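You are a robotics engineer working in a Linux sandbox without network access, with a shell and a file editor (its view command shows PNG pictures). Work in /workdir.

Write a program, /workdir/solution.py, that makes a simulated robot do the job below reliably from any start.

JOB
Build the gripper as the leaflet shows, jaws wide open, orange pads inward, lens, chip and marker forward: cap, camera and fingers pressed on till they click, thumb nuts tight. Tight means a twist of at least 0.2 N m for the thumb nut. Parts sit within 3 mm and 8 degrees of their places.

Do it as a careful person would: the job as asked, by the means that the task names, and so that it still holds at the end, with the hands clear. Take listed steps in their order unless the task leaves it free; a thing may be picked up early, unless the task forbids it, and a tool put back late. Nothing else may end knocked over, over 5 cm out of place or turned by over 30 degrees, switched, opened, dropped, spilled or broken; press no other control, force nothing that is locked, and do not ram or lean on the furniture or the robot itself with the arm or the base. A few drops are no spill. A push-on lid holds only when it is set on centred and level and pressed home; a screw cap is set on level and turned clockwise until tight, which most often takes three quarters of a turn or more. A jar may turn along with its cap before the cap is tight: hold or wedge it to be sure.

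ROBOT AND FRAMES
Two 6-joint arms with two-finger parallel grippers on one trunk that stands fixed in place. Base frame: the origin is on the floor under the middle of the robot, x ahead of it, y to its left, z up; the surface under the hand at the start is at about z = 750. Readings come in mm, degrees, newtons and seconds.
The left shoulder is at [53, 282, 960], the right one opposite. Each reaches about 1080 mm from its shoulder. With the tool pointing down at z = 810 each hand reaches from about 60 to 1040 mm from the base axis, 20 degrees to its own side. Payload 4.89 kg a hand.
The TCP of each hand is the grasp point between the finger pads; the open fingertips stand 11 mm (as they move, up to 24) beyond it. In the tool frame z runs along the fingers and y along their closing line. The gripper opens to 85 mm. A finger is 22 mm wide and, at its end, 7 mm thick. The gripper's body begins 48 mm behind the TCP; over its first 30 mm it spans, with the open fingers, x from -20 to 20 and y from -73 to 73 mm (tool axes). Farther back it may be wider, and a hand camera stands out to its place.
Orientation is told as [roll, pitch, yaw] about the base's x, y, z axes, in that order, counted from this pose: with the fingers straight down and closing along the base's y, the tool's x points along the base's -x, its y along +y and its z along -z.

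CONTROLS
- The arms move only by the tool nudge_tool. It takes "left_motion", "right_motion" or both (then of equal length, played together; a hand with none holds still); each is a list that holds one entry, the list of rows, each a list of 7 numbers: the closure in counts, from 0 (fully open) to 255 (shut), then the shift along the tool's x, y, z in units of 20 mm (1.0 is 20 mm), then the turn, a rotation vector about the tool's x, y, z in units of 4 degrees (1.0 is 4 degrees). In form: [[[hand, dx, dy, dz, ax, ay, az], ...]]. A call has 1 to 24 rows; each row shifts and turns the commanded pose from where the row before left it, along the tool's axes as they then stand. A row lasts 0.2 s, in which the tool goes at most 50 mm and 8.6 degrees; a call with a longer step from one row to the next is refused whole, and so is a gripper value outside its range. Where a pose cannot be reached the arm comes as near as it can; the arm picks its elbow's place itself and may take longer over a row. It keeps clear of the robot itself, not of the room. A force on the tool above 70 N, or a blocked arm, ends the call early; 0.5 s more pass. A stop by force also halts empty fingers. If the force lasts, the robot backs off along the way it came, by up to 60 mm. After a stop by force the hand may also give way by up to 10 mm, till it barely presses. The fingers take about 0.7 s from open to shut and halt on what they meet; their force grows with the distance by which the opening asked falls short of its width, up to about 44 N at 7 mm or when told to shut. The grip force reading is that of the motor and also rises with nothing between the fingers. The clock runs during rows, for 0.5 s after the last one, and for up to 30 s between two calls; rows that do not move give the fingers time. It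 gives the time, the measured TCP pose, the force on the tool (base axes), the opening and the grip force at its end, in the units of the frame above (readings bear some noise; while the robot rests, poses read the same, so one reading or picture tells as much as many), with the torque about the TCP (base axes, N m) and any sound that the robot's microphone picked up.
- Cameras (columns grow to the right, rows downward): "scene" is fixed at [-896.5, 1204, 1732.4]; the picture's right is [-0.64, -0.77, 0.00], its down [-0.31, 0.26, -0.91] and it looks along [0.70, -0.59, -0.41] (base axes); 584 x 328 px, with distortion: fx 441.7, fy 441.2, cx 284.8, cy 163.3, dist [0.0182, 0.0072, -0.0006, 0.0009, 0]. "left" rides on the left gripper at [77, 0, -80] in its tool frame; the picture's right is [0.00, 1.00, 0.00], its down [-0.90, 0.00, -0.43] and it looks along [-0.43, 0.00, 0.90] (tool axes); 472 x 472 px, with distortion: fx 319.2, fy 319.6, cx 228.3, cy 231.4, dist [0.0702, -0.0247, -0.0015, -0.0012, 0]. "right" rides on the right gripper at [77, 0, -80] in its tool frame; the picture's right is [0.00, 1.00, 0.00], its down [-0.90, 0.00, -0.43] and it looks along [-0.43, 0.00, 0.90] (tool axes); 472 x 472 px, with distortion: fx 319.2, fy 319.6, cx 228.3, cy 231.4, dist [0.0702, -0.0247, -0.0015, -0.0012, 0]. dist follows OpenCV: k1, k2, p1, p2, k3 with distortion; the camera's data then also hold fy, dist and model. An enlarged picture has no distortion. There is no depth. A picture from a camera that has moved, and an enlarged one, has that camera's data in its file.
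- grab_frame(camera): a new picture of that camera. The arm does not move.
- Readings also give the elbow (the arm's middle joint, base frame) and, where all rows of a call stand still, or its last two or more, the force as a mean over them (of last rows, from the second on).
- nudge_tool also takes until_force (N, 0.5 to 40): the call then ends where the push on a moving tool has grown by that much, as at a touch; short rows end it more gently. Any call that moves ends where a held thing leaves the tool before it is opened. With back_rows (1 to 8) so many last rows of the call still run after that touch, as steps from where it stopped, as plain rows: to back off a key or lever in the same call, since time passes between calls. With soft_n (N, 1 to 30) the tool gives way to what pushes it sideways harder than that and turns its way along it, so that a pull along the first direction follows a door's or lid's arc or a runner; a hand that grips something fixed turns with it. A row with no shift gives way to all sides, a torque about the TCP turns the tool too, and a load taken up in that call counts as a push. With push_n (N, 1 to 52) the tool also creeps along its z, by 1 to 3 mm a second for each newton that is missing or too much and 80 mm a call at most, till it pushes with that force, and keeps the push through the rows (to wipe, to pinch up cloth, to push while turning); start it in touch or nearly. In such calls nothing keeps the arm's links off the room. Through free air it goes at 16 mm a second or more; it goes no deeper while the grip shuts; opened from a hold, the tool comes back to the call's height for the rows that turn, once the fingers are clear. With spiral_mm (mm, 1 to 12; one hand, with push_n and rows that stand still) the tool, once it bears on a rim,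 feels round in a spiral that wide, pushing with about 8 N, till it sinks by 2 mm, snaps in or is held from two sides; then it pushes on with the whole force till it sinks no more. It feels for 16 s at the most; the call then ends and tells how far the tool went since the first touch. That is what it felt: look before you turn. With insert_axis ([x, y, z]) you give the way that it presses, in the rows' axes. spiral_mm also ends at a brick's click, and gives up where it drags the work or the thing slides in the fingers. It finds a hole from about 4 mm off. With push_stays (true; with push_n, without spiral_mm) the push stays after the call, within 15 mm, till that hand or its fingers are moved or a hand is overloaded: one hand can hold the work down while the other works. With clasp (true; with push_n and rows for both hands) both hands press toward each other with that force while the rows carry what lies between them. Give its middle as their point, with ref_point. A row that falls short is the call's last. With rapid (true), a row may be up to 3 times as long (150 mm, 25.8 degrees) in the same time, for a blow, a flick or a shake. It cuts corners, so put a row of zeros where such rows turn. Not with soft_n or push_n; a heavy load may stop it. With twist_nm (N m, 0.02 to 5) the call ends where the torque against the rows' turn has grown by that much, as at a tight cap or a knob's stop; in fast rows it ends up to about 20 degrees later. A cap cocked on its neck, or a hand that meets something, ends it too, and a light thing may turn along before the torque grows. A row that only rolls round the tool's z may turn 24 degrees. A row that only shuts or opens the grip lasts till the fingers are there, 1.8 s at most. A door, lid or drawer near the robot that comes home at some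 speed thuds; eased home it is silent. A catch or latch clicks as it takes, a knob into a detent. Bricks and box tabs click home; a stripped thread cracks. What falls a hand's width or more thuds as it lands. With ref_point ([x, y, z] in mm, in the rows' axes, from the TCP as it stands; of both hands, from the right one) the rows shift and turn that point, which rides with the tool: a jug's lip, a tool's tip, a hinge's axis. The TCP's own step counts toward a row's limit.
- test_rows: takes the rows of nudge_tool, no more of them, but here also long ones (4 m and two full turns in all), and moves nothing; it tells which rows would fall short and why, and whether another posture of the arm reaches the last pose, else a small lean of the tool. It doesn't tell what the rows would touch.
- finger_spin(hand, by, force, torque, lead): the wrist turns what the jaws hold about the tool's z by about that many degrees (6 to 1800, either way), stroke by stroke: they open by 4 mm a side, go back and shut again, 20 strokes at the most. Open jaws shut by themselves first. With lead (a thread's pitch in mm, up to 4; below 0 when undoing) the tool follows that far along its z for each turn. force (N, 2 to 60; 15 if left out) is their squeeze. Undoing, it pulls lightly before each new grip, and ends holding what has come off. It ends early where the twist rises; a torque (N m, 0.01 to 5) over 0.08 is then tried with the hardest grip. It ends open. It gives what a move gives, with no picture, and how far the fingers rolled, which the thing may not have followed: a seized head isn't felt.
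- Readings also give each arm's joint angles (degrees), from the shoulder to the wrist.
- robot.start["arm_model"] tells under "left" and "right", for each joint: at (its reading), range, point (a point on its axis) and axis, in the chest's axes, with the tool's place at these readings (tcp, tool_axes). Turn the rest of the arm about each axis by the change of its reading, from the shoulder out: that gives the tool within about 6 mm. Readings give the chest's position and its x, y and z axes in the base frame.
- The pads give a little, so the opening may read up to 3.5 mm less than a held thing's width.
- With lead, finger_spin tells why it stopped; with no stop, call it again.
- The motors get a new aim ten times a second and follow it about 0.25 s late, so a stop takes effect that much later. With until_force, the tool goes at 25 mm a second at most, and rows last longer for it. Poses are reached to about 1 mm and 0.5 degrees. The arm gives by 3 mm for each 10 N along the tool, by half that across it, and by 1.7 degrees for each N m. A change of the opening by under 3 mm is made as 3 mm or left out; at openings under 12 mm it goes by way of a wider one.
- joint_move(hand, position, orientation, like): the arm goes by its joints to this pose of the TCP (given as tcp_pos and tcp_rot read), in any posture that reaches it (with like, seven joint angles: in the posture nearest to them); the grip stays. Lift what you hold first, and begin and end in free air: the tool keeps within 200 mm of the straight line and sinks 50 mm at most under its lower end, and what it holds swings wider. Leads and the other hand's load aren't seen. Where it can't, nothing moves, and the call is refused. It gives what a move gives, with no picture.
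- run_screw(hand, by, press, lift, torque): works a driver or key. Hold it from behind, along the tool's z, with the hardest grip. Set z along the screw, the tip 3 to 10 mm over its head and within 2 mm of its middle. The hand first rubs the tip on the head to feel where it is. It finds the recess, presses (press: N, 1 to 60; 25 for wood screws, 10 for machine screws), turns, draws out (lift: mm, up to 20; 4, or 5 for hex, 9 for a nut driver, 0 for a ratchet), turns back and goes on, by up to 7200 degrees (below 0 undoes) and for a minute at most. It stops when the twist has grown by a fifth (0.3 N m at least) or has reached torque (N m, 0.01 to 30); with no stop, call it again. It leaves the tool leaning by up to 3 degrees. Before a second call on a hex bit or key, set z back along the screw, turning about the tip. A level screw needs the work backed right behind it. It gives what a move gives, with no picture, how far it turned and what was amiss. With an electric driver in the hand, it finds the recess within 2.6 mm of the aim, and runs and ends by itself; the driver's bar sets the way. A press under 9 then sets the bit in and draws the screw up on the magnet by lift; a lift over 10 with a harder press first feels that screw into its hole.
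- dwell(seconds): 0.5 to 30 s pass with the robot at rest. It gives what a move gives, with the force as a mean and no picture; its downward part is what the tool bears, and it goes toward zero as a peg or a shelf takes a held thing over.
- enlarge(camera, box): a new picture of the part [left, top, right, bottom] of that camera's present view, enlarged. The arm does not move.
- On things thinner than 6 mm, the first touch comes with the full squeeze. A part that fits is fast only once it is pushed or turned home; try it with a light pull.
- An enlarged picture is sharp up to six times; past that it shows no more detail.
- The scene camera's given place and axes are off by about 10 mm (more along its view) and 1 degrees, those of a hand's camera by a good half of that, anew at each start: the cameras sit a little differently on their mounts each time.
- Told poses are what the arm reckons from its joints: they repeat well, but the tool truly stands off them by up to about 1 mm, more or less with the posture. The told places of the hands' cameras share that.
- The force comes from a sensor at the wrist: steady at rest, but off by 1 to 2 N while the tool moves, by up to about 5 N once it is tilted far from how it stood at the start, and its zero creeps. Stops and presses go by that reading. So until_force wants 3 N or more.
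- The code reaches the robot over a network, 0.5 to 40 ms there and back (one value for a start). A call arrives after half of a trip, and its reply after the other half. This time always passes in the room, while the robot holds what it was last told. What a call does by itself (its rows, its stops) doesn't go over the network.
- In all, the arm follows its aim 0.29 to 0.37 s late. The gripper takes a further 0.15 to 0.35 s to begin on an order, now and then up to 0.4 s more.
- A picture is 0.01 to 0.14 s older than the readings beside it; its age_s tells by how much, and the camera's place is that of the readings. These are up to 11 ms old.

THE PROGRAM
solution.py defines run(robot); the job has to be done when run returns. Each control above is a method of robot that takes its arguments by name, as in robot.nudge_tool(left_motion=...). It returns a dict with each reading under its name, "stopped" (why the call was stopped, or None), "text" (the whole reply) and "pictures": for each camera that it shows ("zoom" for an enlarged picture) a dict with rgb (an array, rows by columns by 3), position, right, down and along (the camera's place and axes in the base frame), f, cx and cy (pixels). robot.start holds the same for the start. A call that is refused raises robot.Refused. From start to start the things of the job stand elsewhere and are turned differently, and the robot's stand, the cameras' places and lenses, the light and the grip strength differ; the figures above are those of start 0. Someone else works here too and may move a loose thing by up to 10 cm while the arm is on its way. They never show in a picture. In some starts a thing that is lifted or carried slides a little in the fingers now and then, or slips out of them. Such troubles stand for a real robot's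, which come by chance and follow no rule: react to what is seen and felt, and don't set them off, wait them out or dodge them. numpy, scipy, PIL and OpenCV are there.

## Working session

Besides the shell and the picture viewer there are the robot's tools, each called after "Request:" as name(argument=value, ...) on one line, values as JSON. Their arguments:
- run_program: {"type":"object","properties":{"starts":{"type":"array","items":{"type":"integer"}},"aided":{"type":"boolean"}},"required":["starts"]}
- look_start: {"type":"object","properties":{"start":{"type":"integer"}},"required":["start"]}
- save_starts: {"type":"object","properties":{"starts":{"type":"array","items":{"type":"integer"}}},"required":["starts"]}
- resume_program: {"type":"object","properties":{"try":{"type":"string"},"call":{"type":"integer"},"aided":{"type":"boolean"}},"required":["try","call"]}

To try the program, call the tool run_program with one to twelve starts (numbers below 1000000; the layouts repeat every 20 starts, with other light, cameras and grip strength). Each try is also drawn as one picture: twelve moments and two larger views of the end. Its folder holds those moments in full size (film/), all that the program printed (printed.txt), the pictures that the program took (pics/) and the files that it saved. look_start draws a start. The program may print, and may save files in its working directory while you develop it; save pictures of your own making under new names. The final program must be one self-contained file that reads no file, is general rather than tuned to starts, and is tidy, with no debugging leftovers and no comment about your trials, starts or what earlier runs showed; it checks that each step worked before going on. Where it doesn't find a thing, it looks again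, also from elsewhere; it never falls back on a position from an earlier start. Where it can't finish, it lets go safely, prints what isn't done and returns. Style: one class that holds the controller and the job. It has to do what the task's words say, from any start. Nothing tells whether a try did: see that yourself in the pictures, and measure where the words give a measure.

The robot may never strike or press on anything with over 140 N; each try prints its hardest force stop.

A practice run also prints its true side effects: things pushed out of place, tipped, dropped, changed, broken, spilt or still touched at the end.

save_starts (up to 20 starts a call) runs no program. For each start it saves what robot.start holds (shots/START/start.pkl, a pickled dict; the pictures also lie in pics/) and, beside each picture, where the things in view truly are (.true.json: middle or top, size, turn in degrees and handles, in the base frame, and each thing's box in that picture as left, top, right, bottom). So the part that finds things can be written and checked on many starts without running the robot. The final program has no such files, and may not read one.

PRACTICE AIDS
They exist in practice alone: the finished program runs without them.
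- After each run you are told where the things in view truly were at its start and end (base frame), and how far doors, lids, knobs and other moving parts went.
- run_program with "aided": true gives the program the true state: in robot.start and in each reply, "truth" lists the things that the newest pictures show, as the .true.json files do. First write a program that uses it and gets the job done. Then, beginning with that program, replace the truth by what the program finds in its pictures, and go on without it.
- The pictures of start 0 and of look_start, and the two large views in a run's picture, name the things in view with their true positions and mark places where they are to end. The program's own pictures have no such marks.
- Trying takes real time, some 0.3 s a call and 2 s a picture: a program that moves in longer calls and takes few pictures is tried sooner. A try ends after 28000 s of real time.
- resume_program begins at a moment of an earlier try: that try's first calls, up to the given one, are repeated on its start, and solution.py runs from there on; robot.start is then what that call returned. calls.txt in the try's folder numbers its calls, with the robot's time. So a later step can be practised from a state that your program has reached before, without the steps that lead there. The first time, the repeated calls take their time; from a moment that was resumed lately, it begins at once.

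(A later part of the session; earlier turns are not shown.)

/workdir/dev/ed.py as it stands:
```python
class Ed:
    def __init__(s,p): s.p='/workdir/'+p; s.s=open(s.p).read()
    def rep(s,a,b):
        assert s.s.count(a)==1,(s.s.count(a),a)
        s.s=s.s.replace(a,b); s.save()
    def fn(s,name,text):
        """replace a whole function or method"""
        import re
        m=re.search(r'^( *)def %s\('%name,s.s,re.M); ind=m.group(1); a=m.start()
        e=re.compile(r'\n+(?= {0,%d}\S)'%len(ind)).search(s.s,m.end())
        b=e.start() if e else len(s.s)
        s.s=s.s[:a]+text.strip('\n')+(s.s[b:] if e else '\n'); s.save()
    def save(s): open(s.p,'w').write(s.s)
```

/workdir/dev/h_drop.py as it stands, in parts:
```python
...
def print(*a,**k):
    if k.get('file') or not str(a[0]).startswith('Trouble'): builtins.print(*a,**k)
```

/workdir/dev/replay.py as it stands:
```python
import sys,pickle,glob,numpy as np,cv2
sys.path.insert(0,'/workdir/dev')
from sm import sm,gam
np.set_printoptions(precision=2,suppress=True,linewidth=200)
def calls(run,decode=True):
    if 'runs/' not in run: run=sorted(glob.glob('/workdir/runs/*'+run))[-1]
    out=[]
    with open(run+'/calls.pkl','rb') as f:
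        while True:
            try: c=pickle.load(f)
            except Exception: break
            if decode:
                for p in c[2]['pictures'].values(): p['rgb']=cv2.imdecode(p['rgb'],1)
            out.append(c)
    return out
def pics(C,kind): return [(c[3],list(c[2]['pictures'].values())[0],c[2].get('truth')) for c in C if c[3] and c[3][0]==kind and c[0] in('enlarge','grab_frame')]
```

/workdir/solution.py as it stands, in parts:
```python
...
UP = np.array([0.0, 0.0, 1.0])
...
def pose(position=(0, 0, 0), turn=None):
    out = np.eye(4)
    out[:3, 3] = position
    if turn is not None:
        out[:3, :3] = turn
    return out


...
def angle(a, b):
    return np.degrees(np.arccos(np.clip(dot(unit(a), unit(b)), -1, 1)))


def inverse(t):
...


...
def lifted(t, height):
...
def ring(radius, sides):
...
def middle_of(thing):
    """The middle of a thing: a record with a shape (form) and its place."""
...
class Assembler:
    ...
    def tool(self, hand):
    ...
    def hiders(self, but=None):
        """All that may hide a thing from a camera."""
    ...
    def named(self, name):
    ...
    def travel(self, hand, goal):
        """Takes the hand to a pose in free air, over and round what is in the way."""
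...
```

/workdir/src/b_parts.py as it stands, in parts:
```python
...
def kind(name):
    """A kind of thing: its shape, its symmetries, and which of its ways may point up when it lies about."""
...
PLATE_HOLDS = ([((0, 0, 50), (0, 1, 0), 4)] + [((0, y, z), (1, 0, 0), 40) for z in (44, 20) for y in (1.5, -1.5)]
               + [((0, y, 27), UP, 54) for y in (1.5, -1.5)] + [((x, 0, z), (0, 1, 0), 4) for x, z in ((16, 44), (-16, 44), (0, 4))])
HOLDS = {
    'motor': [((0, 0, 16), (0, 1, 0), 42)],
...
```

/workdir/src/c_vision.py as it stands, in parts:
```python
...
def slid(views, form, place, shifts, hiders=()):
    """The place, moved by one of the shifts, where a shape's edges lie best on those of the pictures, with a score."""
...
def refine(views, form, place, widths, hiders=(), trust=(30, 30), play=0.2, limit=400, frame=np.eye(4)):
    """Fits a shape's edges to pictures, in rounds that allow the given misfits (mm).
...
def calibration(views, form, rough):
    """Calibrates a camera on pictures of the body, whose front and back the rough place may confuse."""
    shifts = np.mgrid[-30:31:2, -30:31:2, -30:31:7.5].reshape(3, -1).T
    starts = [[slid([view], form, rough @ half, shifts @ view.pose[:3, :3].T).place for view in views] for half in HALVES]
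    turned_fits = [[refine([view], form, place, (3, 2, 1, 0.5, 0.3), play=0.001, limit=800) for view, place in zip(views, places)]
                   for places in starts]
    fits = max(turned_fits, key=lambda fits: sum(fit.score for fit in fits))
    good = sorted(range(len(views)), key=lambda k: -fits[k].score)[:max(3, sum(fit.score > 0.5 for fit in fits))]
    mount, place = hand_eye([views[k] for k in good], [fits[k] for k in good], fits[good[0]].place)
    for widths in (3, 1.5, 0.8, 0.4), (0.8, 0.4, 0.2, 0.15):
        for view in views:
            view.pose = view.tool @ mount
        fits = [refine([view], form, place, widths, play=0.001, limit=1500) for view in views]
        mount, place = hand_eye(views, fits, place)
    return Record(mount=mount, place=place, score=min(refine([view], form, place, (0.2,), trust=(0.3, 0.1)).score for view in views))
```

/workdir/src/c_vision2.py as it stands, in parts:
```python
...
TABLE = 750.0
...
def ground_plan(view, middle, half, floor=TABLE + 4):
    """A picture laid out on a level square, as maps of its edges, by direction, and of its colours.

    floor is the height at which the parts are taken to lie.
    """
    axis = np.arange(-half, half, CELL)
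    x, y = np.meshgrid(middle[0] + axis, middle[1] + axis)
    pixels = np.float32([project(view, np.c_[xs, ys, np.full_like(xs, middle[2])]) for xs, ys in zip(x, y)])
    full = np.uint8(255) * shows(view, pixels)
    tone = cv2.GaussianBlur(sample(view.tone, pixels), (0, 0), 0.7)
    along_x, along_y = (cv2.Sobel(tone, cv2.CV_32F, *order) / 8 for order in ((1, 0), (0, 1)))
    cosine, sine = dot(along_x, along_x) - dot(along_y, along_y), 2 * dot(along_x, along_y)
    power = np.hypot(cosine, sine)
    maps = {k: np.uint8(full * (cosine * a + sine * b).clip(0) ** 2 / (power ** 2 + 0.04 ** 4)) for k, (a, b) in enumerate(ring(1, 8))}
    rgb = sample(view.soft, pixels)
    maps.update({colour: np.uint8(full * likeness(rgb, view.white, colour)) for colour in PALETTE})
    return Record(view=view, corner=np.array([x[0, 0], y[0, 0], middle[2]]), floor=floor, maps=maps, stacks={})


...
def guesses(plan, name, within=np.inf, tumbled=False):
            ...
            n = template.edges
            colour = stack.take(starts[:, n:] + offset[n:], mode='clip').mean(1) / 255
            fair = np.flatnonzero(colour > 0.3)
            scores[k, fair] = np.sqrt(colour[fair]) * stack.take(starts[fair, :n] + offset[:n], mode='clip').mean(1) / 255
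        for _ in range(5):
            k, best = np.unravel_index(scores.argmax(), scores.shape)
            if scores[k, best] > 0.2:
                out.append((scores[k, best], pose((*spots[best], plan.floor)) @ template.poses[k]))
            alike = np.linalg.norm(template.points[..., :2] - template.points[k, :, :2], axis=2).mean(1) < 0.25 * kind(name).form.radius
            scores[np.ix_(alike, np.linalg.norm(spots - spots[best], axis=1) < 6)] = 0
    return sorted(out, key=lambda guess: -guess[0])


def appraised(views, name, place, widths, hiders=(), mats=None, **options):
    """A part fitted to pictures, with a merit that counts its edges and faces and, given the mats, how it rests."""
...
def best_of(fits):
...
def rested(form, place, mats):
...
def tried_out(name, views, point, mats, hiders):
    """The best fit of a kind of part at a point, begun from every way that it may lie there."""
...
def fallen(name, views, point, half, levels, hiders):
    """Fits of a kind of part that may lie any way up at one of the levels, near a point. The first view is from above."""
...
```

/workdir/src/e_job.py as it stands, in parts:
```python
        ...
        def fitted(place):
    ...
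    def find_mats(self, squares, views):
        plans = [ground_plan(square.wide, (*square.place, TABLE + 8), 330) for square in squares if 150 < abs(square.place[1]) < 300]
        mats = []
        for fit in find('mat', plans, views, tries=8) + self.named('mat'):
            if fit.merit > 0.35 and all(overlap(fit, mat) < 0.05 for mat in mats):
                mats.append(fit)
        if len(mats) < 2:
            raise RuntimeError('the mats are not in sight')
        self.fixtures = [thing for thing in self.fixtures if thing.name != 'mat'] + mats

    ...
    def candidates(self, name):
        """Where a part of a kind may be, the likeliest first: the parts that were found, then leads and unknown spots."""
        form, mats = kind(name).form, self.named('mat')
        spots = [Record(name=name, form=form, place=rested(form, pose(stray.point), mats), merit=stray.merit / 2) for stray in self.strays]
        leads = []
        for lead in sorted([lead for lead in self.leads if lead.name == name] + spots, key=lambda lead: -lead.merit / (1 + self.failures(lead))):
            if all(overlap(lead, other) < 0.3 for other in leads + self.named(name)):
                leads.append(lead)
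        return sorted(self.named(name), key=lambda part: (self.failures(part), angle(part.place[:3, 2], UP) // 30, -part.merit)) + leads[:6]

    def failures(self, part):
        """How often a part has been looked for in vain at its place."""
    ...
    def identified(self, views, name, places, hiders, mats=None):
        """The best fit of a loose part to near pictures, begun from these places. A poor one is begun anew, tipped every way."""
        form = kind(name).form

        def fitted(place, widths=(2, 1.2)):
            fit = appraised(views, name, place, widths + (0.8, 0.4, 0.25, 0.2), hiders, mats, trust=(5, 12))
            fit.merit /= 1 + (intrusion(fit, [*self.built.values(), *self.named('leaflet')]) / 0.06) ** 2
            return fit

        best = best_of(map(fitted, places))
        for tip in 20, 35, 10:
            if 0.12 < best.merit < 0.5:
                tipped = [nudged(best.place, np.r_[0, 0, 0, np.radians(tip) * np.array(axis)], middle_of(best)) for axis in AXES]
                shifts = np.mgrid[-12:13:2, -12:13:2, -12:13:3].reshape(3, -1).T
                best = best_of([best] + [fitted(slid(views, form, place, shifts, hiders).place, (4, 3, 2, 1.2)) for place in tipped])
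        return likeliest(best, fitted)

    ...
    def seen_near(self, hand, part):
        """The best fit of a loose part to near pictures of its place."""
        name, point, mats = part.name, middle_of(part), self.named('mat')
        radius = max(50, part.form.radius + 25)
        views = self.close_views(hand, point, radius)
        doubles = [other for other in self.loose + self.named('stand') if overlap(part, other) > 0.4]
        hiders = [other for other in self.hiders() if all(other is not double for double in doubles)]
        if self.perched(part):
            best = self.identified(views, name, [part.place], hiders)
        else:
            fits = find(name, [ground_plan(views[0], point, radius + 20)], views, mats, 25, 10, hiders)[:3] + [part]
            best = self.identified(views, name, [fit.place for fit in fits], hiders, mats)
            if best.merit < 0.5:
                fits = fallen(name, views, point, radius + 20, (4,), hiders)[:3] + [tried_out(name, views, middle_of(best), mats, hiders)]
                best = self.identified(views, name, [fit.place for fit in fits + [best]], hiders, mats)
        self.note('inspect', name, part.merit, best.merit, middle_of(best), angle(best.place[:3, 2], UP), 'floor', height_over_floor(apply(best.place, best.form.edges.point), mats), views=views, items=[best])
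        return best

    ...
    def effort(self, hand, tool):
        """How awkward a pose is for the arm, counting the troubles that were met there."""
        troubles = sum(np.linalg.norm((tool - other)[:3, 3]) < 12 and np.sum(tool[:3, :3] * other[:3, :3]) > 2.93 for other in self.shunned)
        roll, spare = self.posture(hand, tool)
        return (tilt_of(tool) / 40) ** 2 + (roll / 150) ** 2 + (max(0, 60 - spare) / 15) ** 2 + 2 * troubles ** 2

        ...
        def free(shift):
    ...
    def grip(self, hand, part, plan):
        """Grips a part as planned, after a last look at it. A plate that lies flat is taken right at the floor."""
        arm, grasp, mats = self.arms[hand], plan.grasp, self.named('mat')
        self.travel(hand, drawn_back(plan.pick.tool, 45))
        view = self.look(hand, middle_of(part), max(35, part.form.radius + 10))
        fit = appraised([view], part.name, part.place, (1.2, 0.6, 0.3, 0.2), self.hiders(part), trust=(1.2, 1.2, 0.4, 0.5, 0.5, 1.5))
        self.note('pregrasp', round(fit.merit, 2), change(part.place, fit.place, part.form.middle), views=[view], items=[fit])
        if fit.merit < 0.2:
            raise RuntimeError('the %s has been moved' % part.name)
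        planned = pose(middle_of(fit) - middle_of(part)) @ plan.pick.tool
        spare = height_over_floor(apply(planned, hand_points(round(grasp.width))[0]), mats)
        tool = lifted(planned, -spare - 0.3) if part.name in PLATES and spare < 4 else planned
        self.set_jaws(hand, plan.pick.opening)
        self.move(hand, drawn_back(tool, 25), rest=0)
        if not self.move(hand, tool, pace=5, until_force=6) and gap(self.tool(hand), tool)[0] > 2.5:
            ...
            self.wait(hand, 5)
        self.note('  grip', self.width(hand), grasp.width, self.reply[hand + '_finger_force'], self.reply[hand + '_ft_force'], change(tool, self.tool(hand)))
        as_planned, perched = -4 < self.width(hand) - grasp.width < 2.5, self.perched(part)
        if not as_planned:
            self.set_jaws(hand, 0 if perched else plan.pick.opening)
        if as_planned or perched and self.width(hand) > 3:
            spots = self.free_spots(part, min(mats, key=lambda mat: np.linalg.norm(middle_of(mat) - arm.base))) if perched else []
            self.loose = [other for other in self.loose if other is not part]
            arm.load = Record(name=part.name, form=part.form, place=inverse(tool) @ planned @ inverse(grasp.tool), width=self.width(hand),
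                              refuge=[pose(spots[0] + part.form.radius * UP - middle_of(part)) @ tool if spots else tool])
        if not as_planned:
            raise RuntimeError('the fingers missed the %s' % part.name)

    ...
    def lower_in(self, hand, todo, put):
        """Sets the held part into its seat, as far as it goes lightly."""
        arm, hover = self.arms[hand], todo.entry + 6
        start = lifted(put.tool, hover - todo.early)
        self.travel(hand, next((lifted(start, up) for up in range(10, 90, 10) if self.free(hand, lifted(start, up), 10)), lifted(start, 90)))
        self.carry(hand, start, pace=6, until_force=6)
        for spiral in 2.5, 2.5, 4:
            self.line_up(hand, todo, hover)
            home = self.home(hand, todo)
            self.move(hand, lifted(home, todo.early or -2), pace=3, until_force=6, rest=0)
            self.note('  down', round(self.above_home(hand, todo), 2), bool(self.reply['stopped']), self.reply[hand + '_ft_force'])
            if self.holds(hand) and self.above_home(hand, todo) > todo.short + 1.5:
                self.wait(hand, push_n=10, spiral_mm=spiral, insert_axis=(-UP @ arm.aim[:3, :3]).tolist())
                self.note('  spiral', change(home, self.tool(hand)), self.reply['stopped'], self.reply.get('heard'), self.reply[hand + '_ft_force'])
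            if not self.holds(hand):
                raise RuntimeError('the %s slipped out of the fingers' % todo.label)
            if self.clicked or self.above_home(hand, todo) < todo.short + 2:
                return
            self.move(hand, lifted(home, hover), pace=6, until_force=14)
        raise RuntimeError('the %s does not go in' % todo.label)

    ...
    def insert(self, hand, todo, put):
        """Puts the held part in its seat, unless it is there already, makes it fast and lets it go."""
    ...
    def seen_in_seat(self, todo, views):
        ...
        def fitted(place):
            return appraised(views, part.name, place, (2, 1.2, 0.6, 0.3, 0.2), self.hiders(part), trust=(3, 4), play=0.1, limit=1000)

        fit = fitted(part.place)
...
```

```bash
cd /workdir && cp -r src dev/src_023 && python3 - <<'E'
import sys; sys.path.insert(0,'dev')
from ed import Ed
e=Ed('src/b_parts.py')
e.rep("""               + [((0, y, 27), UP, 54) for y in (1.5, -1.5)] + [((x, 0, z), (0, 1, 0), 4) for x, z in ((16, 44), (-16, 44), (0, 4))])""",
"""               + [((0, y, 27), UP, 54) for y in (1.5, -1.5)]
               + [((x, 0, z), (0, 1, 0), 4) for x, z in ((16, 44), (-16, 44), (0, 4))])""")
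e=Ed('src/c_vision.py')
e.rep("""    return Record(mount=mount, place=place, score=min(refine([view], form, place, (0.2,), trust=(0.3, 0.1)).score for view in views))""",
"""    worst = min(refine([view], form, place, (0.2,), trust=(0.3, 0.1)).score for view in views)
    return Record(mount=mount, place=place, score=worst)""")
e=Ed('src/c_vision2.py')
e.rep("""    maps = {k: np.uint8(full * (cosine * a + sine * b).clip(0) ** 2 / (power ** 2 + 0.04 ** 4)) for k, (a, b) in enumerate(ring(1, 8))}""",
"""    maps = {k: np.uint8(full * (cosine * a + sine * b).clip(0) ** 2 / (power ** 2 + 0.04 ** 4))
            for k, (a, b) in enumerate(ring(1, 8))}""")
e.rep("""            alike = np.linalg.norm(template.points[..., :2] - template.points[k, :, :2], axis=2).mean(1) < 0.25 * kind(name).form.radius
            scores[np.ix_(alike, np.linalg""","""            apart = np.linalg.norm(template.points[..., :2] - template.points[k, :, :2], axis=2).mean(1)
            scores[np.ix_(apart < 0.25 * kind(name).form.radius, np.linalg""")
e=Ed('src/e_job.py')
e.rep("""        plans = [ground_plan(square.wide, (*square.place, TABLE + 8), 330) for square in squares if 150 < abs(square.place[1]) < 300]""",
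"""        plans = [ground_plan(square.wide, (*square.place, TABLE + 8), 330)
                 for square in squares if 150 < abs(square.place[1]) < 300]""")
e.rep("""        spots = [Record(name=name, form=form, place=rested(form, pose(stray.point), mats), merit=stray.merit / 2) for stray in self.strays]
        leads = []
        for lead in sorted([lead for lead in self.leads if lead.name == name] + spots, key=lambda lead: -lead.merit / (1 + self.failures(lead))):
""","""        hints = [lead for lead in self.leads if lead.name == name]
        hints += [Record(name=name, form=form, place=rested(form, pose(stray.point), mats), merit=stray.merit / 2)
                  for stray in self.strays]
        leads = []
        for lead in sorted(hints, key=lambda lead: -lead.merit / (1 + self.failures(lead))):
""")
e.rep("""        return sorted(self.named(name), key=lambda part: (self.failures(part), angle(part.place[:3, 2], UP) // 30, -part.merit)) + leads[:6]""",
"""        parts = sorted(self.named(name), key=lambda part: (self.failures(part), angle(part.place[:3, 2], UP) // 30, -part.merit))
        return parts + leads[:6]""")
e.rep("""                best = best_of([best] + [fitted(slid(views, form, place, shifts, hiders).place, (4, 3, 2, 1.2)) for place in tipped])""",
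"""                starts = [slid(views, form, place, shifts, hiders).place for place in tipped]
                best = best_of([best] + [fitted(place, (4, 3, 2, 1.2)) for place in starts])""")
e.rep("""                fits = fallen(name, views, point, radius + 20, (4,), hiders)[:3] + [tried_out(name, views, middle_of(best), mats, hiders)]
                best = self.identified(views, name, [fit.place for fit in fits + [best]], hiders, mats)""",
"""                fits = fallen(name, views, point, radius + 20, (4,), hiders)[:3]
                fits += [tried_out(name, views, middle_of(best), mats, hiders), best]
                best = self.identified(views, name, [fit.place for fit in fits], hiders, mats)""")
e.rep("""        troubles = sum(np.linalg.norm((tool - other)[:3, 3]) < 12 and np.sum(tool[:3, :3] * other[:3, :3]) > 2.93 for other in self.shunned)""",
"""        troubles = sum(np.linalg.norm((tool - other)[:3, 3]) < 12 and np.sum(tool[:3, :3] * other[:3, :3]) > 2.93
                       for other in self.shunned)""")
e.rep("""        fit = appraised([view], part.name, part.place, (1.2, 0.6, 0.3, 0.2), self.hiders(part), trust=(1.2, 1.2, 0.4, 0.5, 0.5, 1.5))""",
"""        fit = appraised([view], part.name, part.place, (1.2, 0.6, 0.3, 0.2), self.hiders(part),
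                        trust=(1.2, 1.2, 0.4, 0.5, 0.5, 1.5))""")
e.rep("""            arm.load = Record(name=part.name, form=part.form, place=inverse(tool) @ planned @ inverse(grasp.tool), width=self.width(hand),
                              refuge=[pose(spots[0] + part.form.radius * UP - middle_of(part)) @ tool if spots else tool])""",
"""            refuge = pose(spots[0] + part.form.radius * UP - middle_of(part)) @ tool if spots else tool
            arm.load = Record(name=part.name, form=part.form, place=inverse(tool) @ planned @ inverse(grasp.tool),
                              width=self.width(hand), refuge=[refuge])""")
e.rep("""        self.travel(hand, next((lifted(start, up) for up in range(10, 90, 10) if self.free(hand, lifted(start, up), 10)), lifted(start, 90)))""",
"""        rise = next((rise for rise in range(10, 90, 10) if self.free(hand, lifted(start, rise), 10)), 90)
        self.travel(hand, lifted(start, rise))""")
e.rep("""            return appraised(views, part.name, place, (2, 1.2, 0.6, 0.3, 0.2), self.hiders(part), trust=(3, 4), play=0.1, limit=1000)""",
"""            return appraised(views, part.name, place, (2, 1.2, 0.6, 0.3, 0.2), self.hiders(part),
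                             trust=(3, 4), play=0.1, limit=1000)""")
E
diff -r src dev/src_023 | grep -c '^[<>]'; python3 dev/build.py && python3 dev/final.py install && python3 -c "import solution; print(solution.Assembler)" && grep -n "open(\|pickle\|truth\|print(" solution.py; md5sum solution.py; cp solution.py dev/final_v1.py
```

```text
50
undefined set()
2080 lines; longest 132 ; over 130: 7 ; over 140: 0
<class 'solution.Assembler'>
1947:    def short_of_open(self, tip):
1951:    def draw_open(self, hand):
1954:        self.move(hand, pose(tip.place[:3, 0] * (self.short_of_open(tip) + 0.5)) @ self.arms[hand].aim, pace=1, until_force=6)
1973:            self.draw_open(hand)
2006:        return fit.merit > 0.25 and self.in_seat(todo, fit) and (part.name != 'tip' or self.short_of_open(fit) < 2)
2048:                print('Trouble with the %s: %s' % (todo.label, trouble))
2067:            print('Trouble at the end: %s' % trouble)
2076:        print('Not done: %s.' % ', '.join(missing) if missing else 'The gripper is built.')
313ecd64a9f014cabdd5cbeb9af2dfe9  solution.py
```

Request:
run_program(starts=[1001,1004,1005,1006,1009,1010,1012,1013])

```text
start 1001: the program ran to its end; ended at 1374 s after 840 calls; force stops 0; side effects: none; picture: runs/024_start1001/film.png
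truly, at the start (base frame, mm): gripper body middle [584.0, 59.0, 789.0], turned -141.0 degrees; gear motor middle [476.0, 474.0, 772.0], turned -75.0 degrees; pinion gear middle [540.0, 386.0, 764.0], turned -97.0 degrees; gear rack middle [593.0, 382.0, 774.0], turned -89.0 degrees; guide roller middle [659.0, 470.0, 756.0], turned -83.0 degrees; cover strip middle [518.0, -192.0, 763.0], turned -90.0 degrees; rubber fingertip middle [488.0, -331.0, 774.0], turned -14.0 degrees; gear rack middle [596.0, 260.0, 774.0], turned -89.0 degrees; guide roller middle [535.0, 296.0, 764.0], turned 106.0 degrees; cover strip middle [576.0, -192.0, 763.0], turned -90.0 degrees; rubber fingertip middle [591.0, -339.0, 774.0], turned -35.0 degrees; marker tile middle [630.0, -310.0, 785.0], turned -90.0 degrees; driver card middle [688.0, -310.0, 785.0], turned -90.0 degrees; shaft cap middle [469.0, 420.0, 765.0], turned -23.0 degrees; thumb nut middle [684.0, 395.0, 765.0], turned 127.0 degrees; gripper finger middle [463.0, -120.0, 765.0], turned -27.0 degrees
truly, at the end (base frame, mm): gripper body middle [584.0, 59.0, 789.0], turned -141.0 degrees; gear motor middle [582.0, 62.0, 794.0], turned -141.0 degrees; pinion gear middle [582.0, 61.0, 802.0], turned -139.0 degrees; gear rack middle [565.0, 34.0, 812.0], turned -141.0 degrees; guide roller middle [605.0, 32.0, 802.0], turned -101.0 degrees; cover strip middle [559.0, 90.0, 814.0], turned -141.0 degrees; rubber fingertip middle [624.0, 94.0, 876.0], turned 39.0 degrees; gear rack middle [600.0, 87.0, 812.0], turned 39.0 degrees; guide roller middle [559.0, 90.0, 802.0], turned 148.0 degrees; cover strip middle [605.0, 32.0, 814.0], turned -141.0 degrees; rubber fingertip middle [541.0, 26.0, 876.0], turned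 -141.0 degrees; marker tile middle [583.0, 132.0, 797.0], turned -141.0 degrees; driver card middle [512.0, 77.0, 797.0], turned -141.0 degrees; shaft cap middle [582.0, 62.0, 815.0], turned -73.0 degrees; thumb nut middle [605.0, 32.0, 826.0], turned 63.0 degrees; gripper finger middle [536.0, 23.0, 844.0], turned -141.0 degrees
Trouble with the front roller: the fingers missed the roller
The gripper is built.

start 1004: the program ran to its end; ended at 1320 s after 812 calls; force stops 0; side effects: none; picture: runs/024_start1004/film.png
truly, at the start (base frame, mm): gripper body middle [692.0, -110.0, 789.0], turned 120.0 degrees; gear motor middle [642.0, 278.0, 780.0], turned -60.0 degrees; pinion gear middle [630.0, 190.0, 764.0], turned -80.0 degrees; gear rack middle [706.0, 253.0, 774.0], turned -90.0 degrees; guide roller middle [756.0, 197.0, 764.0], turned -137.0 degrees; cover strip middle [597.0, -387.0, 763.0], turned 92.0 degrees; rubber fingertip middle [728.0, -526.0, 766.0], turned -119.0 degrees; gear rack middle [706.0, 131.0, 774.0], turned -90.0 degrees; guide roller middle [750.0, 296.0, 764.0], turned -32.0 degrees; cover strip middle [646.0, -399.0, 763.0], turned 94.0 degrees; rubber fingertip middle [692.0, -457.0, 774.0], turned -87.0 degrees; marker tile middle [730.0, -460.0, 785.0], turned -90.0 degrees; driver card middle [788.0, -460.0, 785.0], turned -90.0 degrees; shaft cap middle [661.0, 90.0, 765.0], turned -172.0 degrees; thumb nut middle [789.0, 241.0, 765.0], turned -8.0 degrees; gripper finger middle [830.0, -376.0, 766.0], turned 164.0 degrees
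truly, at the end (base frame, mm): gripper body middle [692.0, -110.0, 789.0], turned 120.0 degrees; gear motor middle [695.0, -109.0, 794.0], turned -60.0 degrees; pinion gear middle [695.0, -109.0, 802.0], turned -57.0 degrees; gear rack middle [719.0, -130.0, 812.0], turned -60.0 degrees; guide roller middle [727.0, -90.0, 802.0], turned -172.0 degrees; cover strip middle [663.0, -127.0, 814.0], turned 120.0 degrees; rubber fingertip middle [668.0, -63.0, 876.0], turned 121.0 degrees; gear rack middle [672.0, -87.0, 812.0], turned 121.0 degrees; guide roller middle [663.0, -127.0, 802.0], turned -59.0 degrees; cover strip middle [727.0, -90.0, 814.0], turned 120.0 degrees; rubber fingertip middle [722.0, -155.0, 876.0], turned -60.0 degrees; marker tile middle [765.0, -120.0, 797.0], turned 120.0 degrees; driver card middle [721.0, -42.0, 797.0], turned 120.0 degrees; shaft cap middle [695.0, -109.0, 815.0], turned -143.0 degrees; thumb nut middle [727.0, -90.0, 826.0], turned -52.0 degrees; gripper finger middle [725.0, -160.0, 844.0], turned -60.0 degrees
The gripper is built.

start 1005: the program ran to its end; ended at 1261 s after 779 calls; force stops 0; side effects: none; picture: runs/024_start1005/film.png
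truly, at the start (base frame, mm): gripper body middle [536.0, -42.0, 789.0], turned -165.0 degrees; gear motor middle [483.0, 304.0, 780.0], turned 172.0 degrees; pinion gear middle [611.0, 270.0, 764.0], turned 47.0 degrees; gear rack middle [597.0, 368.0, 770.0], turned -154.0 degrees; guide roller middle [584.0, 189.0, 764.0], turned -71.0 degrees; cover strip middle [472.0, -313.0, 761.0], turned -98.0 degrees; rubber fingertip middle [673.0, -225.0, 774.0], turned -8.0 degrees; gear rack middle [552.0, 117.0, 774.0], turned 11.0 degrees; guide roller middle [479.0, 257.0, 764.0], turned -63.0 degrees; cover strip middle [613.0, -310.0, 763.0], turned -4.0 degrees; rubber fingertip middle [548.0, -436.0, 774.0], turned -146.0 degrees; marker tile middle [630.0, -410.0, 785.0], turned -90.0 degrees; driver card middle [688.0, -410.0, 785.0], turned -90.0 degrees; shaft cap middle [472.0, 214.0, 765.0], turned -13.0 degrees; thumb nut middle [664.0, 188.0, 765.0], turned -102.0 degrees; gripper finger middle [720.0, -335.0, 769.0], turned 148.0 degrees
truly, at the end (base frame, mm): gripper body middle [536.0, -43.0, 789.0], turned -165.0 degrees; gear motor middle [536.0, -39.0, 794.0], turned 105.0 degrees; pinion gear middle [536.0, -40.0, 802.0], turned 16.0 degrees; gear rack middle [562.0, -23.0, 812.0], turned 15.0 degrees; guide roller middle [527.0, -4.0, 802.0], turned -80.0 degrees; cover strip middle [546.0, -76.0, 814.0], turned -165.0 degrees; rubber fingertip middle [587.0, -26.0, 876.0], turned 15.0 degrees; gear rack middle [509.0, -57.0, 812.0], turned -165.0 degrees; cover strip middle [527.0, -4.0, 814.0], turned 15.0 degrees; rubber fingertip middle [484.0, -54.0, 876.0], turned -165.0 degrees; marker tile middle [565.0, 25.0, 797.0], turned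 -165.0 degrees; driver card middle [477.0, 3.0, 797.0], turned -165.0 degrees; shaft cap middle [536.0, -39.0, 815.0], turned -71.0 degrees; thumb nut middle [526.0, -4.0, 826.0], turned -141.0 degrees; gripper finger middle [478.0, -55.0, 844.0], turned -165.0 degrees; thumb nut middle [545.0, -76.0, 826.0], turned 145.0 degrees
The gripper is built.

start 1006: the program ran to its end; ended at 1583 s after 985 calls; force stops 0; side effects: none; picture: runs/024_start1006/film.png
truly, at the start (base frame, mm): gripper body middle [564.0, 32.0, 789.0], turned 12.0 degrees; gear motor middle [447.0, 469.0, 779.0], turned 162.0 degrees; pinion gear middle [451.0, 353.0, 764.0], turned 27.0 degrees; gear rack middle [543.0, 431.0, 774.0], turned -72.0 degrees; guide roller middle [504.0, 357.0, 764.0], turned 14.0 degrees; cover strip middle [621.0, -368.0, 760.0], turned -11.0 degrees; rubber fingertip middle [442.0, -228.0, 774.0], turned 29.0 degrees; gear rack middle [553.0, 286.0, 774.0], turned -88.0 degrees; guide roller middle [625.0, 388.0, 764.0], turned -88.0 degrees; cover strip middle [520.0, -192.0, 763.0], turned -87.0 degrees; rubber fingertip middle [608.0, -202.0, 774.0], turned 113.0 degrees; marker tile middle [580.0, -307.0, 785.0], turned -87.0 degrees; driver card middle [638.0, -304.0, 785.0], turned -87.0 degrees; shaft cap middle [437.0, 263.0, 765.0], turned 153.0 degrees; thumb nut middle [641.0, 341.0, 765.0], turned -124.0 degrees; gripper finger middle [640.0, -144.0, 769.0], turned 75.0 degrees
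truly, at the end (base frame, mm): gripper body middle [564.0, 32.0, 789.0], turned 11.0 degrees; gear motor middle [565.0, 30.0, 794.0], turned 11.0 degrees; pinion gear middle [565.0, 29.0, 802.0], turned -79.0 degrees; gear rack middle [537.0, 15.0, 812.0], turned -169.0 degrees; cover strip middle [572.0, -7.0, 814.0], turned 11.0 degrees; rubber fingertip middle [512.0, 19.0, 876.0], turned -169.0 degrees; gear rack middle [593.0, 45.0, 812.0], turned 11.0 degrees; cover strip middle [557.0, 65.0, 814.0], turned -169.0 degrees; rubber fingertip middle [618.0, 40.0, 876.0], turned 11.0 degrees; marker tile middle [531.0, -34.0, 797.0], turned 11.0 degrees; driver card middle [619.0, -17.0, 797.0], turned 11.0 degrees; shaft cap middle [565.0, 30.0, 815.0], turned 91.0 degrees; thumb nut middle [571.0, -7.0, 826.0], turned 160.0 degrees; gripper finger middle [506.0, 18.0, 844.0], turned -169.0 degrees; thumb nut middle [557.0, 66.0, 826.0], turned -143.0 degrees; gripper finger middle [624.0, 41.0, 844.0], turned 11.0 degrees
Trouble with the right finger: the right finger does not go in
The gripper is built.

start 1009: the program ran to its end; ended at 1508 s after 915 calls; force stops 0; side effects: none; picture: runs/024_start1009/film.png
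truly, at the start (base frame, mm): gripper body middle [667.0, -30.0, 789.0], turned -139.0 degrees; gear motor middle [799.0, 268.0, 780.0], turned 59.0 degrees; pinion gear middle [589.0, 248.0, 764.0], turned -111.0 degrees; gear rack middle [702.0, 293.0, 774.0], turned 100.0 degrees; guide roller middle [597.0, 353.0, 764.0], turned -97.0 degrees; cover strip middle [812.0, -274.0, 763.0], turned 67.0 degrees; rubber fingertip middle [584.0, -215.0, 774.0], turned -158.0 degrees; gear rack middle [675.0, 186.0, 774.0], turned -89.0 degrees; guide roller middle [634.0, 236.0, 764.0], turned 176.0 degrees; cover strip middle [674.0, -297.0, 763.0], turned -75.0 degrees; rubber fingertip middle [742.0, -327.0, 774.0], turned 116.0 degrees; marker tile middle [730.0, -391.0, 785.0], turned -90.0 degrees; driver card middle [789.0, -390.0, 785.0], turned -90.0 degrees; shaft cap middle [586.0, 175.0, 765.0], turned 130.0 degrees; thumb nut middle [782.0, 214.0, 765.0], turned -95.0 degrees; gripper finger middle [576.0, -264.0, 769.0], turned -74.0 degrees
truly, at the end (base frame, mm): gripper body middle [667.0, -30.0, 789.0], turned -139.0 degrees; gear motor middle [665.0, -29.0, 794.0], turned -49.0 degrees; pinion gear middle [666.0, -29.0, 802.0], turned -137.0 degrees; gear rack middle [682.0, 0.0, 812.0], turned 41.0 degrees; cover strip middle [641.0, 0.0, 814.0], turned 41.0 degrees; rubber fingertip middle [625.0, -63.0, 876.0], turned -140.0 degrees; gear rack middle [649.0, -55.0, 812.0], turned -140.0 degrees; cover strip middle [690.0, -57.0, 814.0], turned 41.0 degrees; rubber fingertip middle [706.0, 8.0, 876.0], turned 41.0 degrees; marker tile middle [664.0, 42.0, 797.0], turned -139.0 degrees; driver card middle [595.0, -15.0, 797.0], turned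 -139.0 degrees; shaft cap middle [665.0, -29.0, 815.0], turned 102.0 degrees; thumb nut middle [642.0, 0.0, 826.0], turned -138.0 degrees; gripper finger middle [711.0, 12.0, 844.0], turned 41.0 degrees; thumb nut middle [690.0, -56.0, 826.0], turned 134.0 degrees; gripper finger middle [620.0, -67.0, 844.0], turned -140.0 degrees
Trouble with the rear cover: the fingers met something on their way to the cover
Trouble with the left fingertip: the left fingertip does not sit right
The gripper is built.

start 1010: the program ran to its end; ended at 1516 s after 918 calls; force stops 0; side effects: none; picture: runs/024_start1010/film.png
truly, at the start (base frame, mm): gripper body middle [699.0, 93.0, 789.0], turned -154.0 degrees; gear motor middle [623.0, 481.0, 780.0], turned -80.0 degrees; pinion gear middle [769.0, 434.0, 764.0], turned 111.0 degrees; gear rack middle [700.0, 447.0, 774.0], turned -88.0 degrees; guide roller middle [764.0, 490.0, 764.0], turned -68.0 degrees; cover strip middle [588.0, -64.0, 761.0], turned -175.0 degrees; rubber fingertip middle [849.0, -212.0, 760.0], turned -16.0 degrees; gear rack middle [706.0, 326.0, 774.0], turned -88.0 degrees; guide roller middle [712.0, 524.0, 756.0], turned 68.0 degrees; cover strip middle [676.0, -142.0, 763.0], turned -90.0 degrees; rubber fingertip middle [686.0, -300.0, 774.0], turned -132.0 degrees; marker tile middle [730.0, -260.0, 785.0], turned -90.0 degrees; driver card middle [788.0, -260.0, 785.0], turned -90.0 degrees; shaft cap middle [647.0, 320.0, 765.0], turned -38.0 degrees; thumb nut middle [796.0, 356.0, 765.0], turned 141.0 degrees; gripper finger middle [610.0, -262.0, 769.0], turned -35.0 degrees
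truly, at the end (base frame, mm): gripper body middle [699.0, 93.0, 789.0], turned -154.0 degrees; gear motor middle [697.0, 95.0, 794.0], turned -154.0 degrees; pinion gear middle [697.0, 95.0, 802.0], turned 31.0 degrees; gear rack middle [719.0, 118.0, 812.0], turned 26.0 degrees; guide roller middle [681.0, 129.0, 802.0], turned -91.0 degrees; cover strip middle [714.0, 63.0, 814.0], turned -154.0 degrees; rubber fingertip middle [650.0, 73.0, 876.0], turned -154.0 degrees; gear rack middle [675.0, 74.0, 812.0], turned -154.0 degrees; guide roller middle [714.0, 63.0, 802.0], turned 73.0 degrees; cover strip middle [681.0, 129.0, 814.0], turned -154.0 degrees; rubber fingertip middle [744.0, 119.0, 876.0], turned 26.0 degrees; marker tile middle [714.0, 165.0, 797.0], turned -154.0 degrees; driver card middle [632.0, 127.0, 797.0], turned -154.0 degrees; shaft cap middle [697.0, 95.0, 815.0], turned -91.0 degrees; thumb nut middle [681.0, 129.0, 826.0], turned 88.0 degrees; gripper finger middle [750.0, 122.0, 844.0], turned 26.0 degrees
Trouble with the rear roller: the fingers missed the roller
The gripper is built.

start 1012: the program ran to its end; ended at 1384 s after 838 calls; force stops 0; side effects: none; picture: runs/024_start1012/film.png
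truly, at the start (base frame, mm): gripper body middle [704.0, 57.0, 789.0], turned 162.0 degrees; gear motor middle [622.0, 493.0, 780.0], turned -10.0 degrees; pinion gear middle [608.0, 432.0, 764.0], turned 29.0 degrees; gear rack middle [725.0, 444.0, 774.0], turned -96.0 degrees; guide roller middle [793.0, 462.0, 764.0], turned -122.0 degrees; cover strip middle [593.0, -302.0, 763.0], turned -81.0 degrees; rubber fingertip middle [719.0, -335.0, 761.0], turned -175.0 degrees; gear rack middle [669.0, 246.0, 769.0], turned 15.0 degrees; guide roller middle [777.0, 432.0, 764.0], turned -179.0 degrees; cover strip middle [676.0, -142.0, 763.0], turned -90.0 degrees; rubber fingertip middle [786.0, -201.0, 774.0], turned -156.0 degrees; marker tile middle [730.0, -260.0, 785.0], turned -90.0 degrees; driver card middle [788.0, -260.0, 785.0], turned -90.0 degrees; shaft cap middle [566.0, 265.0, 757.0], turned 159.0 degrees; thumb nut middle [792.0, 354.0, 765.0], turned -96.0 degrees; gripper finger middle [561.0, -87.0, 761.0], turned -11.0 degrees
truly, at the end (base frame, mm): gripper body middle [704.0, 57.0, 789.0], turned 161.0 degrees; gear motor middle [705.0, 60.0, 794.0], turned -109.0 degrees; pinion gear middle [705.0, 60.0, 802.0], turned 73.0 degrees; gear rack middle [736.0, 59.0, 812.0], turned -19.0 degrees; cover strip middle [693.0, 24.0, 814.0], turned -18.0 degrees; rubber fingertip middle [654.0, 77.0, 876.0], turned 161.0 degrees; gear rack middle [673.0, 60.0, 812.0], turned 161.0 degrees; cover strip middle [717.0, 95.0, 814.0], turned 161.0 degrees; rubber fingertip middle [755.0, 42.0, 876.0], turned -19.0 degrees; marker tile middle [765.0, 97.0, 797.0], turned 162.0 degrees; driver card middle [680.0, 127.0, 797.0], turned 161.0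 degrees; shaft cap middle [705.0, 60.0, 815.0], turned 63.0 degrees; thumb nut middle [693.0, 25.0, 826.0], turned 171.0 degrees; gripper finger middle [648.0, 79.0, 844.0], turned 162.0 degrees; thumb nut middle [716.0, 94.0, 826.0], turned 48.0 degrees; gripper finger middle [761.0, 40.0, 844.0], turned -19.0 degrees
Trouble with the left finger: the right hand was stopped on its way: stopped in row 8 (right hand): the held thing left the tool; the commanded pose is now the measured one
The gripper is built.

start 1013: the program ran to its end; ended at 1551 s after 993 calls; force stops 0; side effects: none; picture: runs/024_start1013/film.png
truly, at the start (base frame, mm): gripper body middle [555.0, -35.0, 789.0], turned -169.0 degrees; gear motor middle [525.0, 409.0, 780.0], turned 35.0 degrees; pinion gear middle [483.0, 282.0, 764.0], turned 117.0 degrees; gear rack middle [622.0, 414.0, 774.0], turned -61.0 degrees; guide roller middle [535.0, 340.0, 764.0], turned 114.0 degrees; cover strip middle [485.0, -261.0, 763.0], turned -81.0 degrees; rubber fingertip middle [733.0, -319.0, 766.0], turned 84.0 degrees; gear rack middle [540.0, 194.0, 774.0], turned 79.0 degrees; guide roller middle [485.0, 336.0, 764.0], turned 104.0 degrees; cover strip middle [564.0, -255.0, 763.0], turned -97.0 degrees; rubber fingertip middle [565.0, -358.0, 774.0], turned 89.0 degrees; marker tile middle [624.0, -357.0, 785.0], turned -91.0 degrees; driver card middle [683.0, -357.0, 785.0], turned -91.0 degrees; shaft cap middle [710.0, 334.0, 765.0], turned -38.0 degrees; thumb nut middle [684.0, 275.0, 765.0], turned -92.0 degrees; gripper finger middle [702.0, -419.0, 765.0], turned 104.0 degrees
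truly, at the end (base frame, mm): gripper body middle [555.0, -35.0, 789.0], turned -169.0 degrees; gear motor middle [555.0, -31.0, 794.0], turned -79.0 degrees; pinion gear middle [555.0, -31.0, 802.0], turned 11.0 degrees; gear rack middle [527.0, -48.0, 812.0], turned -169.0 degrees; cover strip middle [547.0, 5.0, 814.0], turned 11.0 degrees; rubber fingertip middle [502.0, -43.0, 876.0], turned -169.0 degrees; gear rack middle [583.0, -17.0, 812.0], turned 11.0 degrees; cover strip middle [562.0, -68.0, 814.0], turned -169.0 degrees; rubber fingertip middle [607.0, -22.0, 876.0], turned 11.0 degrees; marker tile middle [588.0, 31.0, 797.0], turned -169.0 degrees; driver card middle [500.0, 14.0, 797.0], turned -169.0 degrees; shaft cap middle [555.0, -31.0, 815.0], turned -99.0 degrees; thumb nut middle [547.0, 4.0, 826.0], turned -166.0 degrees; gripper finger middle [496.0, -44.0, 844.0], turned -169.0 degrees; thumb nut middle [562.0, -68.0, 826.0], turned 99.0 degrees; gripper finger middle [614.0, -20.0, 844.0], turned 11.0 degrees
Trouble with the rear roller: the left hand was stopped on its way: stopped in row 6 (left hand): the held thing left the tool; the commanded pose is now the measured one
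Trouble with the rear cover: the right hand was stopped on its way: stopped in row 8 (right hand): the held thing left the tool; the commanded pose is now the measured one
Trouble with the right finger: the right hand was stopped on its way: stopped in row 9 (right hand): the held thing left the tool; the commanded pose is now the measured one
The gripper is built.
```

View /workdir/runs/024_start1009/film.png

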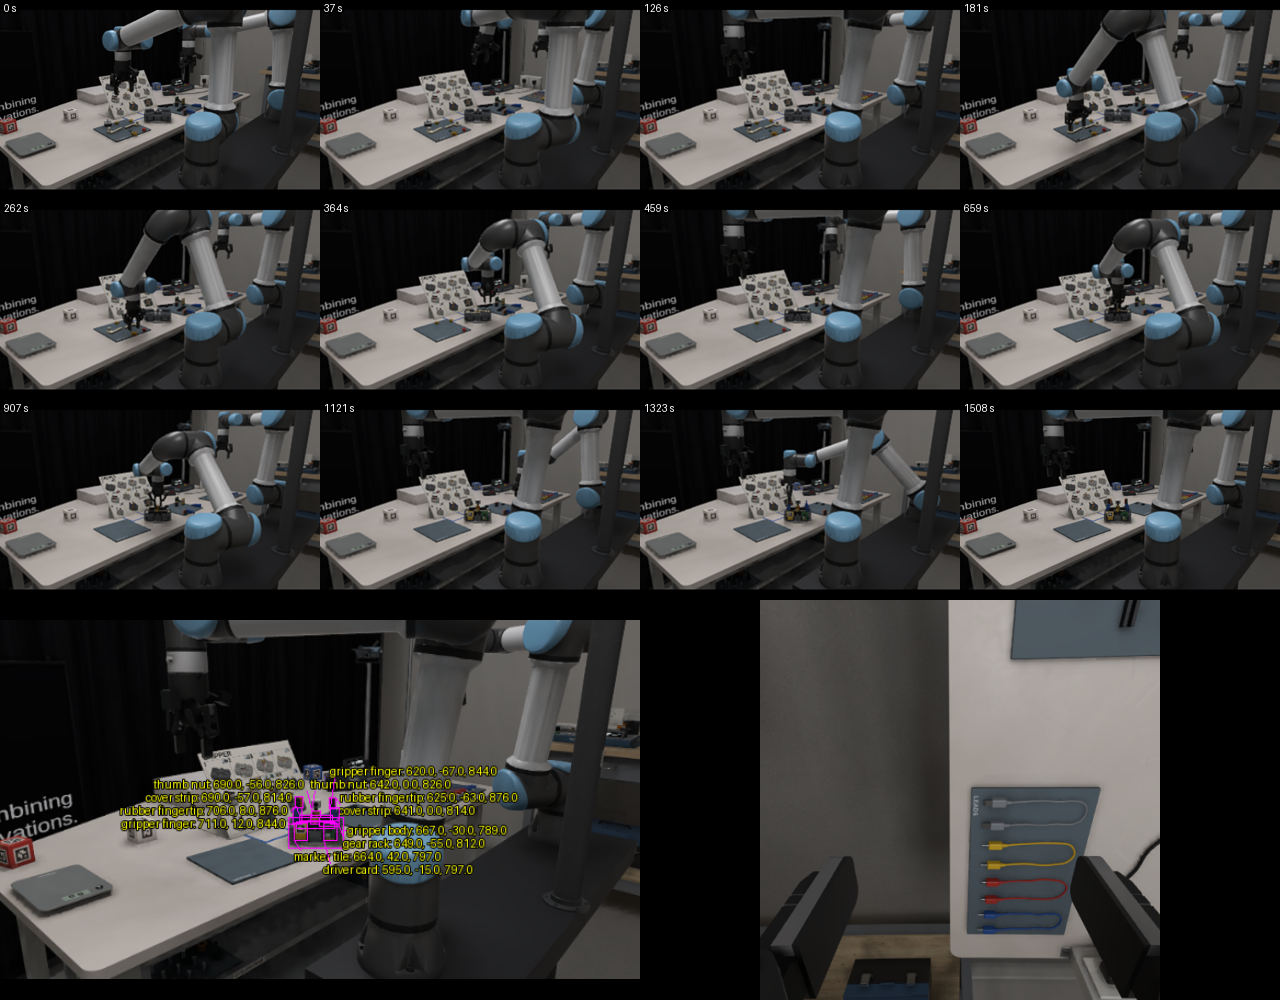

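```bash
cd /workdir; ls runs/024_start1009 runs/024_start1009/film; ls runs/024_start1009/pics | wc -l; ls runs/024_start1009/pics | tail -5; tail -3 runs/024_start1009/calls.txt | cut -c1-300; head -c 1500 dev/txt.py
```

```text
runs/024_start1009:
calls.txt
film
film.png
pics
printed.txt
solution.py

runs/024_start1009/film:
00_0s.png
01_37s.png
02_126s.png
03_181s.png
04_262s.png
05_364s.png
06_459s.png
07_659s.png
08_907s.png
09_1121s.png
10_1323s.png
11_1508s.png
508
959_zoom.png
961_zoom.json
961_zoom.png
964_zoom.json
964_zoom.png
913 1504.3 s nudge_tool
914 1506.0 s nudge_tool
915 1507.7 s nudge_tool
import sys
from replay import *
for a in sys.argv[1:]:
    run,*ns=a.split(':'); C=calls(run.replace('_','_start'),False)
    for n in ns:
        lo,_,hi=n.partition('-')
        for k in range(int(lo),int(hi or lo)+1):
            name,kw,r,_=C[k]; h='left' if 'left_motion' in kw else 'right' if 'right_motion' in kw else None
            if not h: print(run,k,name); continue
            rows=np.array(kw[h+'_motion'][0]); o={a:b for a,b in kw.items() if 'motion' not in a}
            print(run,k,'%.1f'%r['clock'],h[0],len(rows),'rows g%d'%rows[0,0],o or '',r[h+'_tcp_pos'],r[h+'_tcp_rot'],'F',r[h+'_ft_force'],'w',r[h+'_gripper_width'],r[h+'_finger_force'],(r['stopped'] or '')[:150],r.get('heard') or '',*[('%s=%s'%(a,b))[:300] for a,b in r.items() if not a.startswith(('left_','right_','chest')) and a not in('clock','stopped','heard','text','pictures')])
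```

```bash
cd /workdir && cat > dev/ends.py <<'E'
import sys,glob,re
from PIL import Image,ImageDraw
runs=sorted(glob.glob('/workdir/runs/%s_*'%sys.argv[1]))
S=400; sheet=Image.new('RGB',(4*S,S*((len(runs)+1)//2)))
for i,r in enumerate(runs):
    z=sorted(glob.glob(r+'/pics/*_zoom.png'),key=lambda f:int(f.split('/')[-1].split('_')[0]))
    for j,f in enumerate((z[-3],z[-1])):
        im=Image.open(f).convert('RGB').resize((S,S)); ImageDraw.Draw(im).text((4,4),r.split('start')[-1],fill=(255,0,0))
        sheet.paste(im,((i%2*2+j)*S,i//2*S))
sheet.save('/workdir/pics/a.png')
E
python3 dev/ends.py 024
```

```text
(no output)
```

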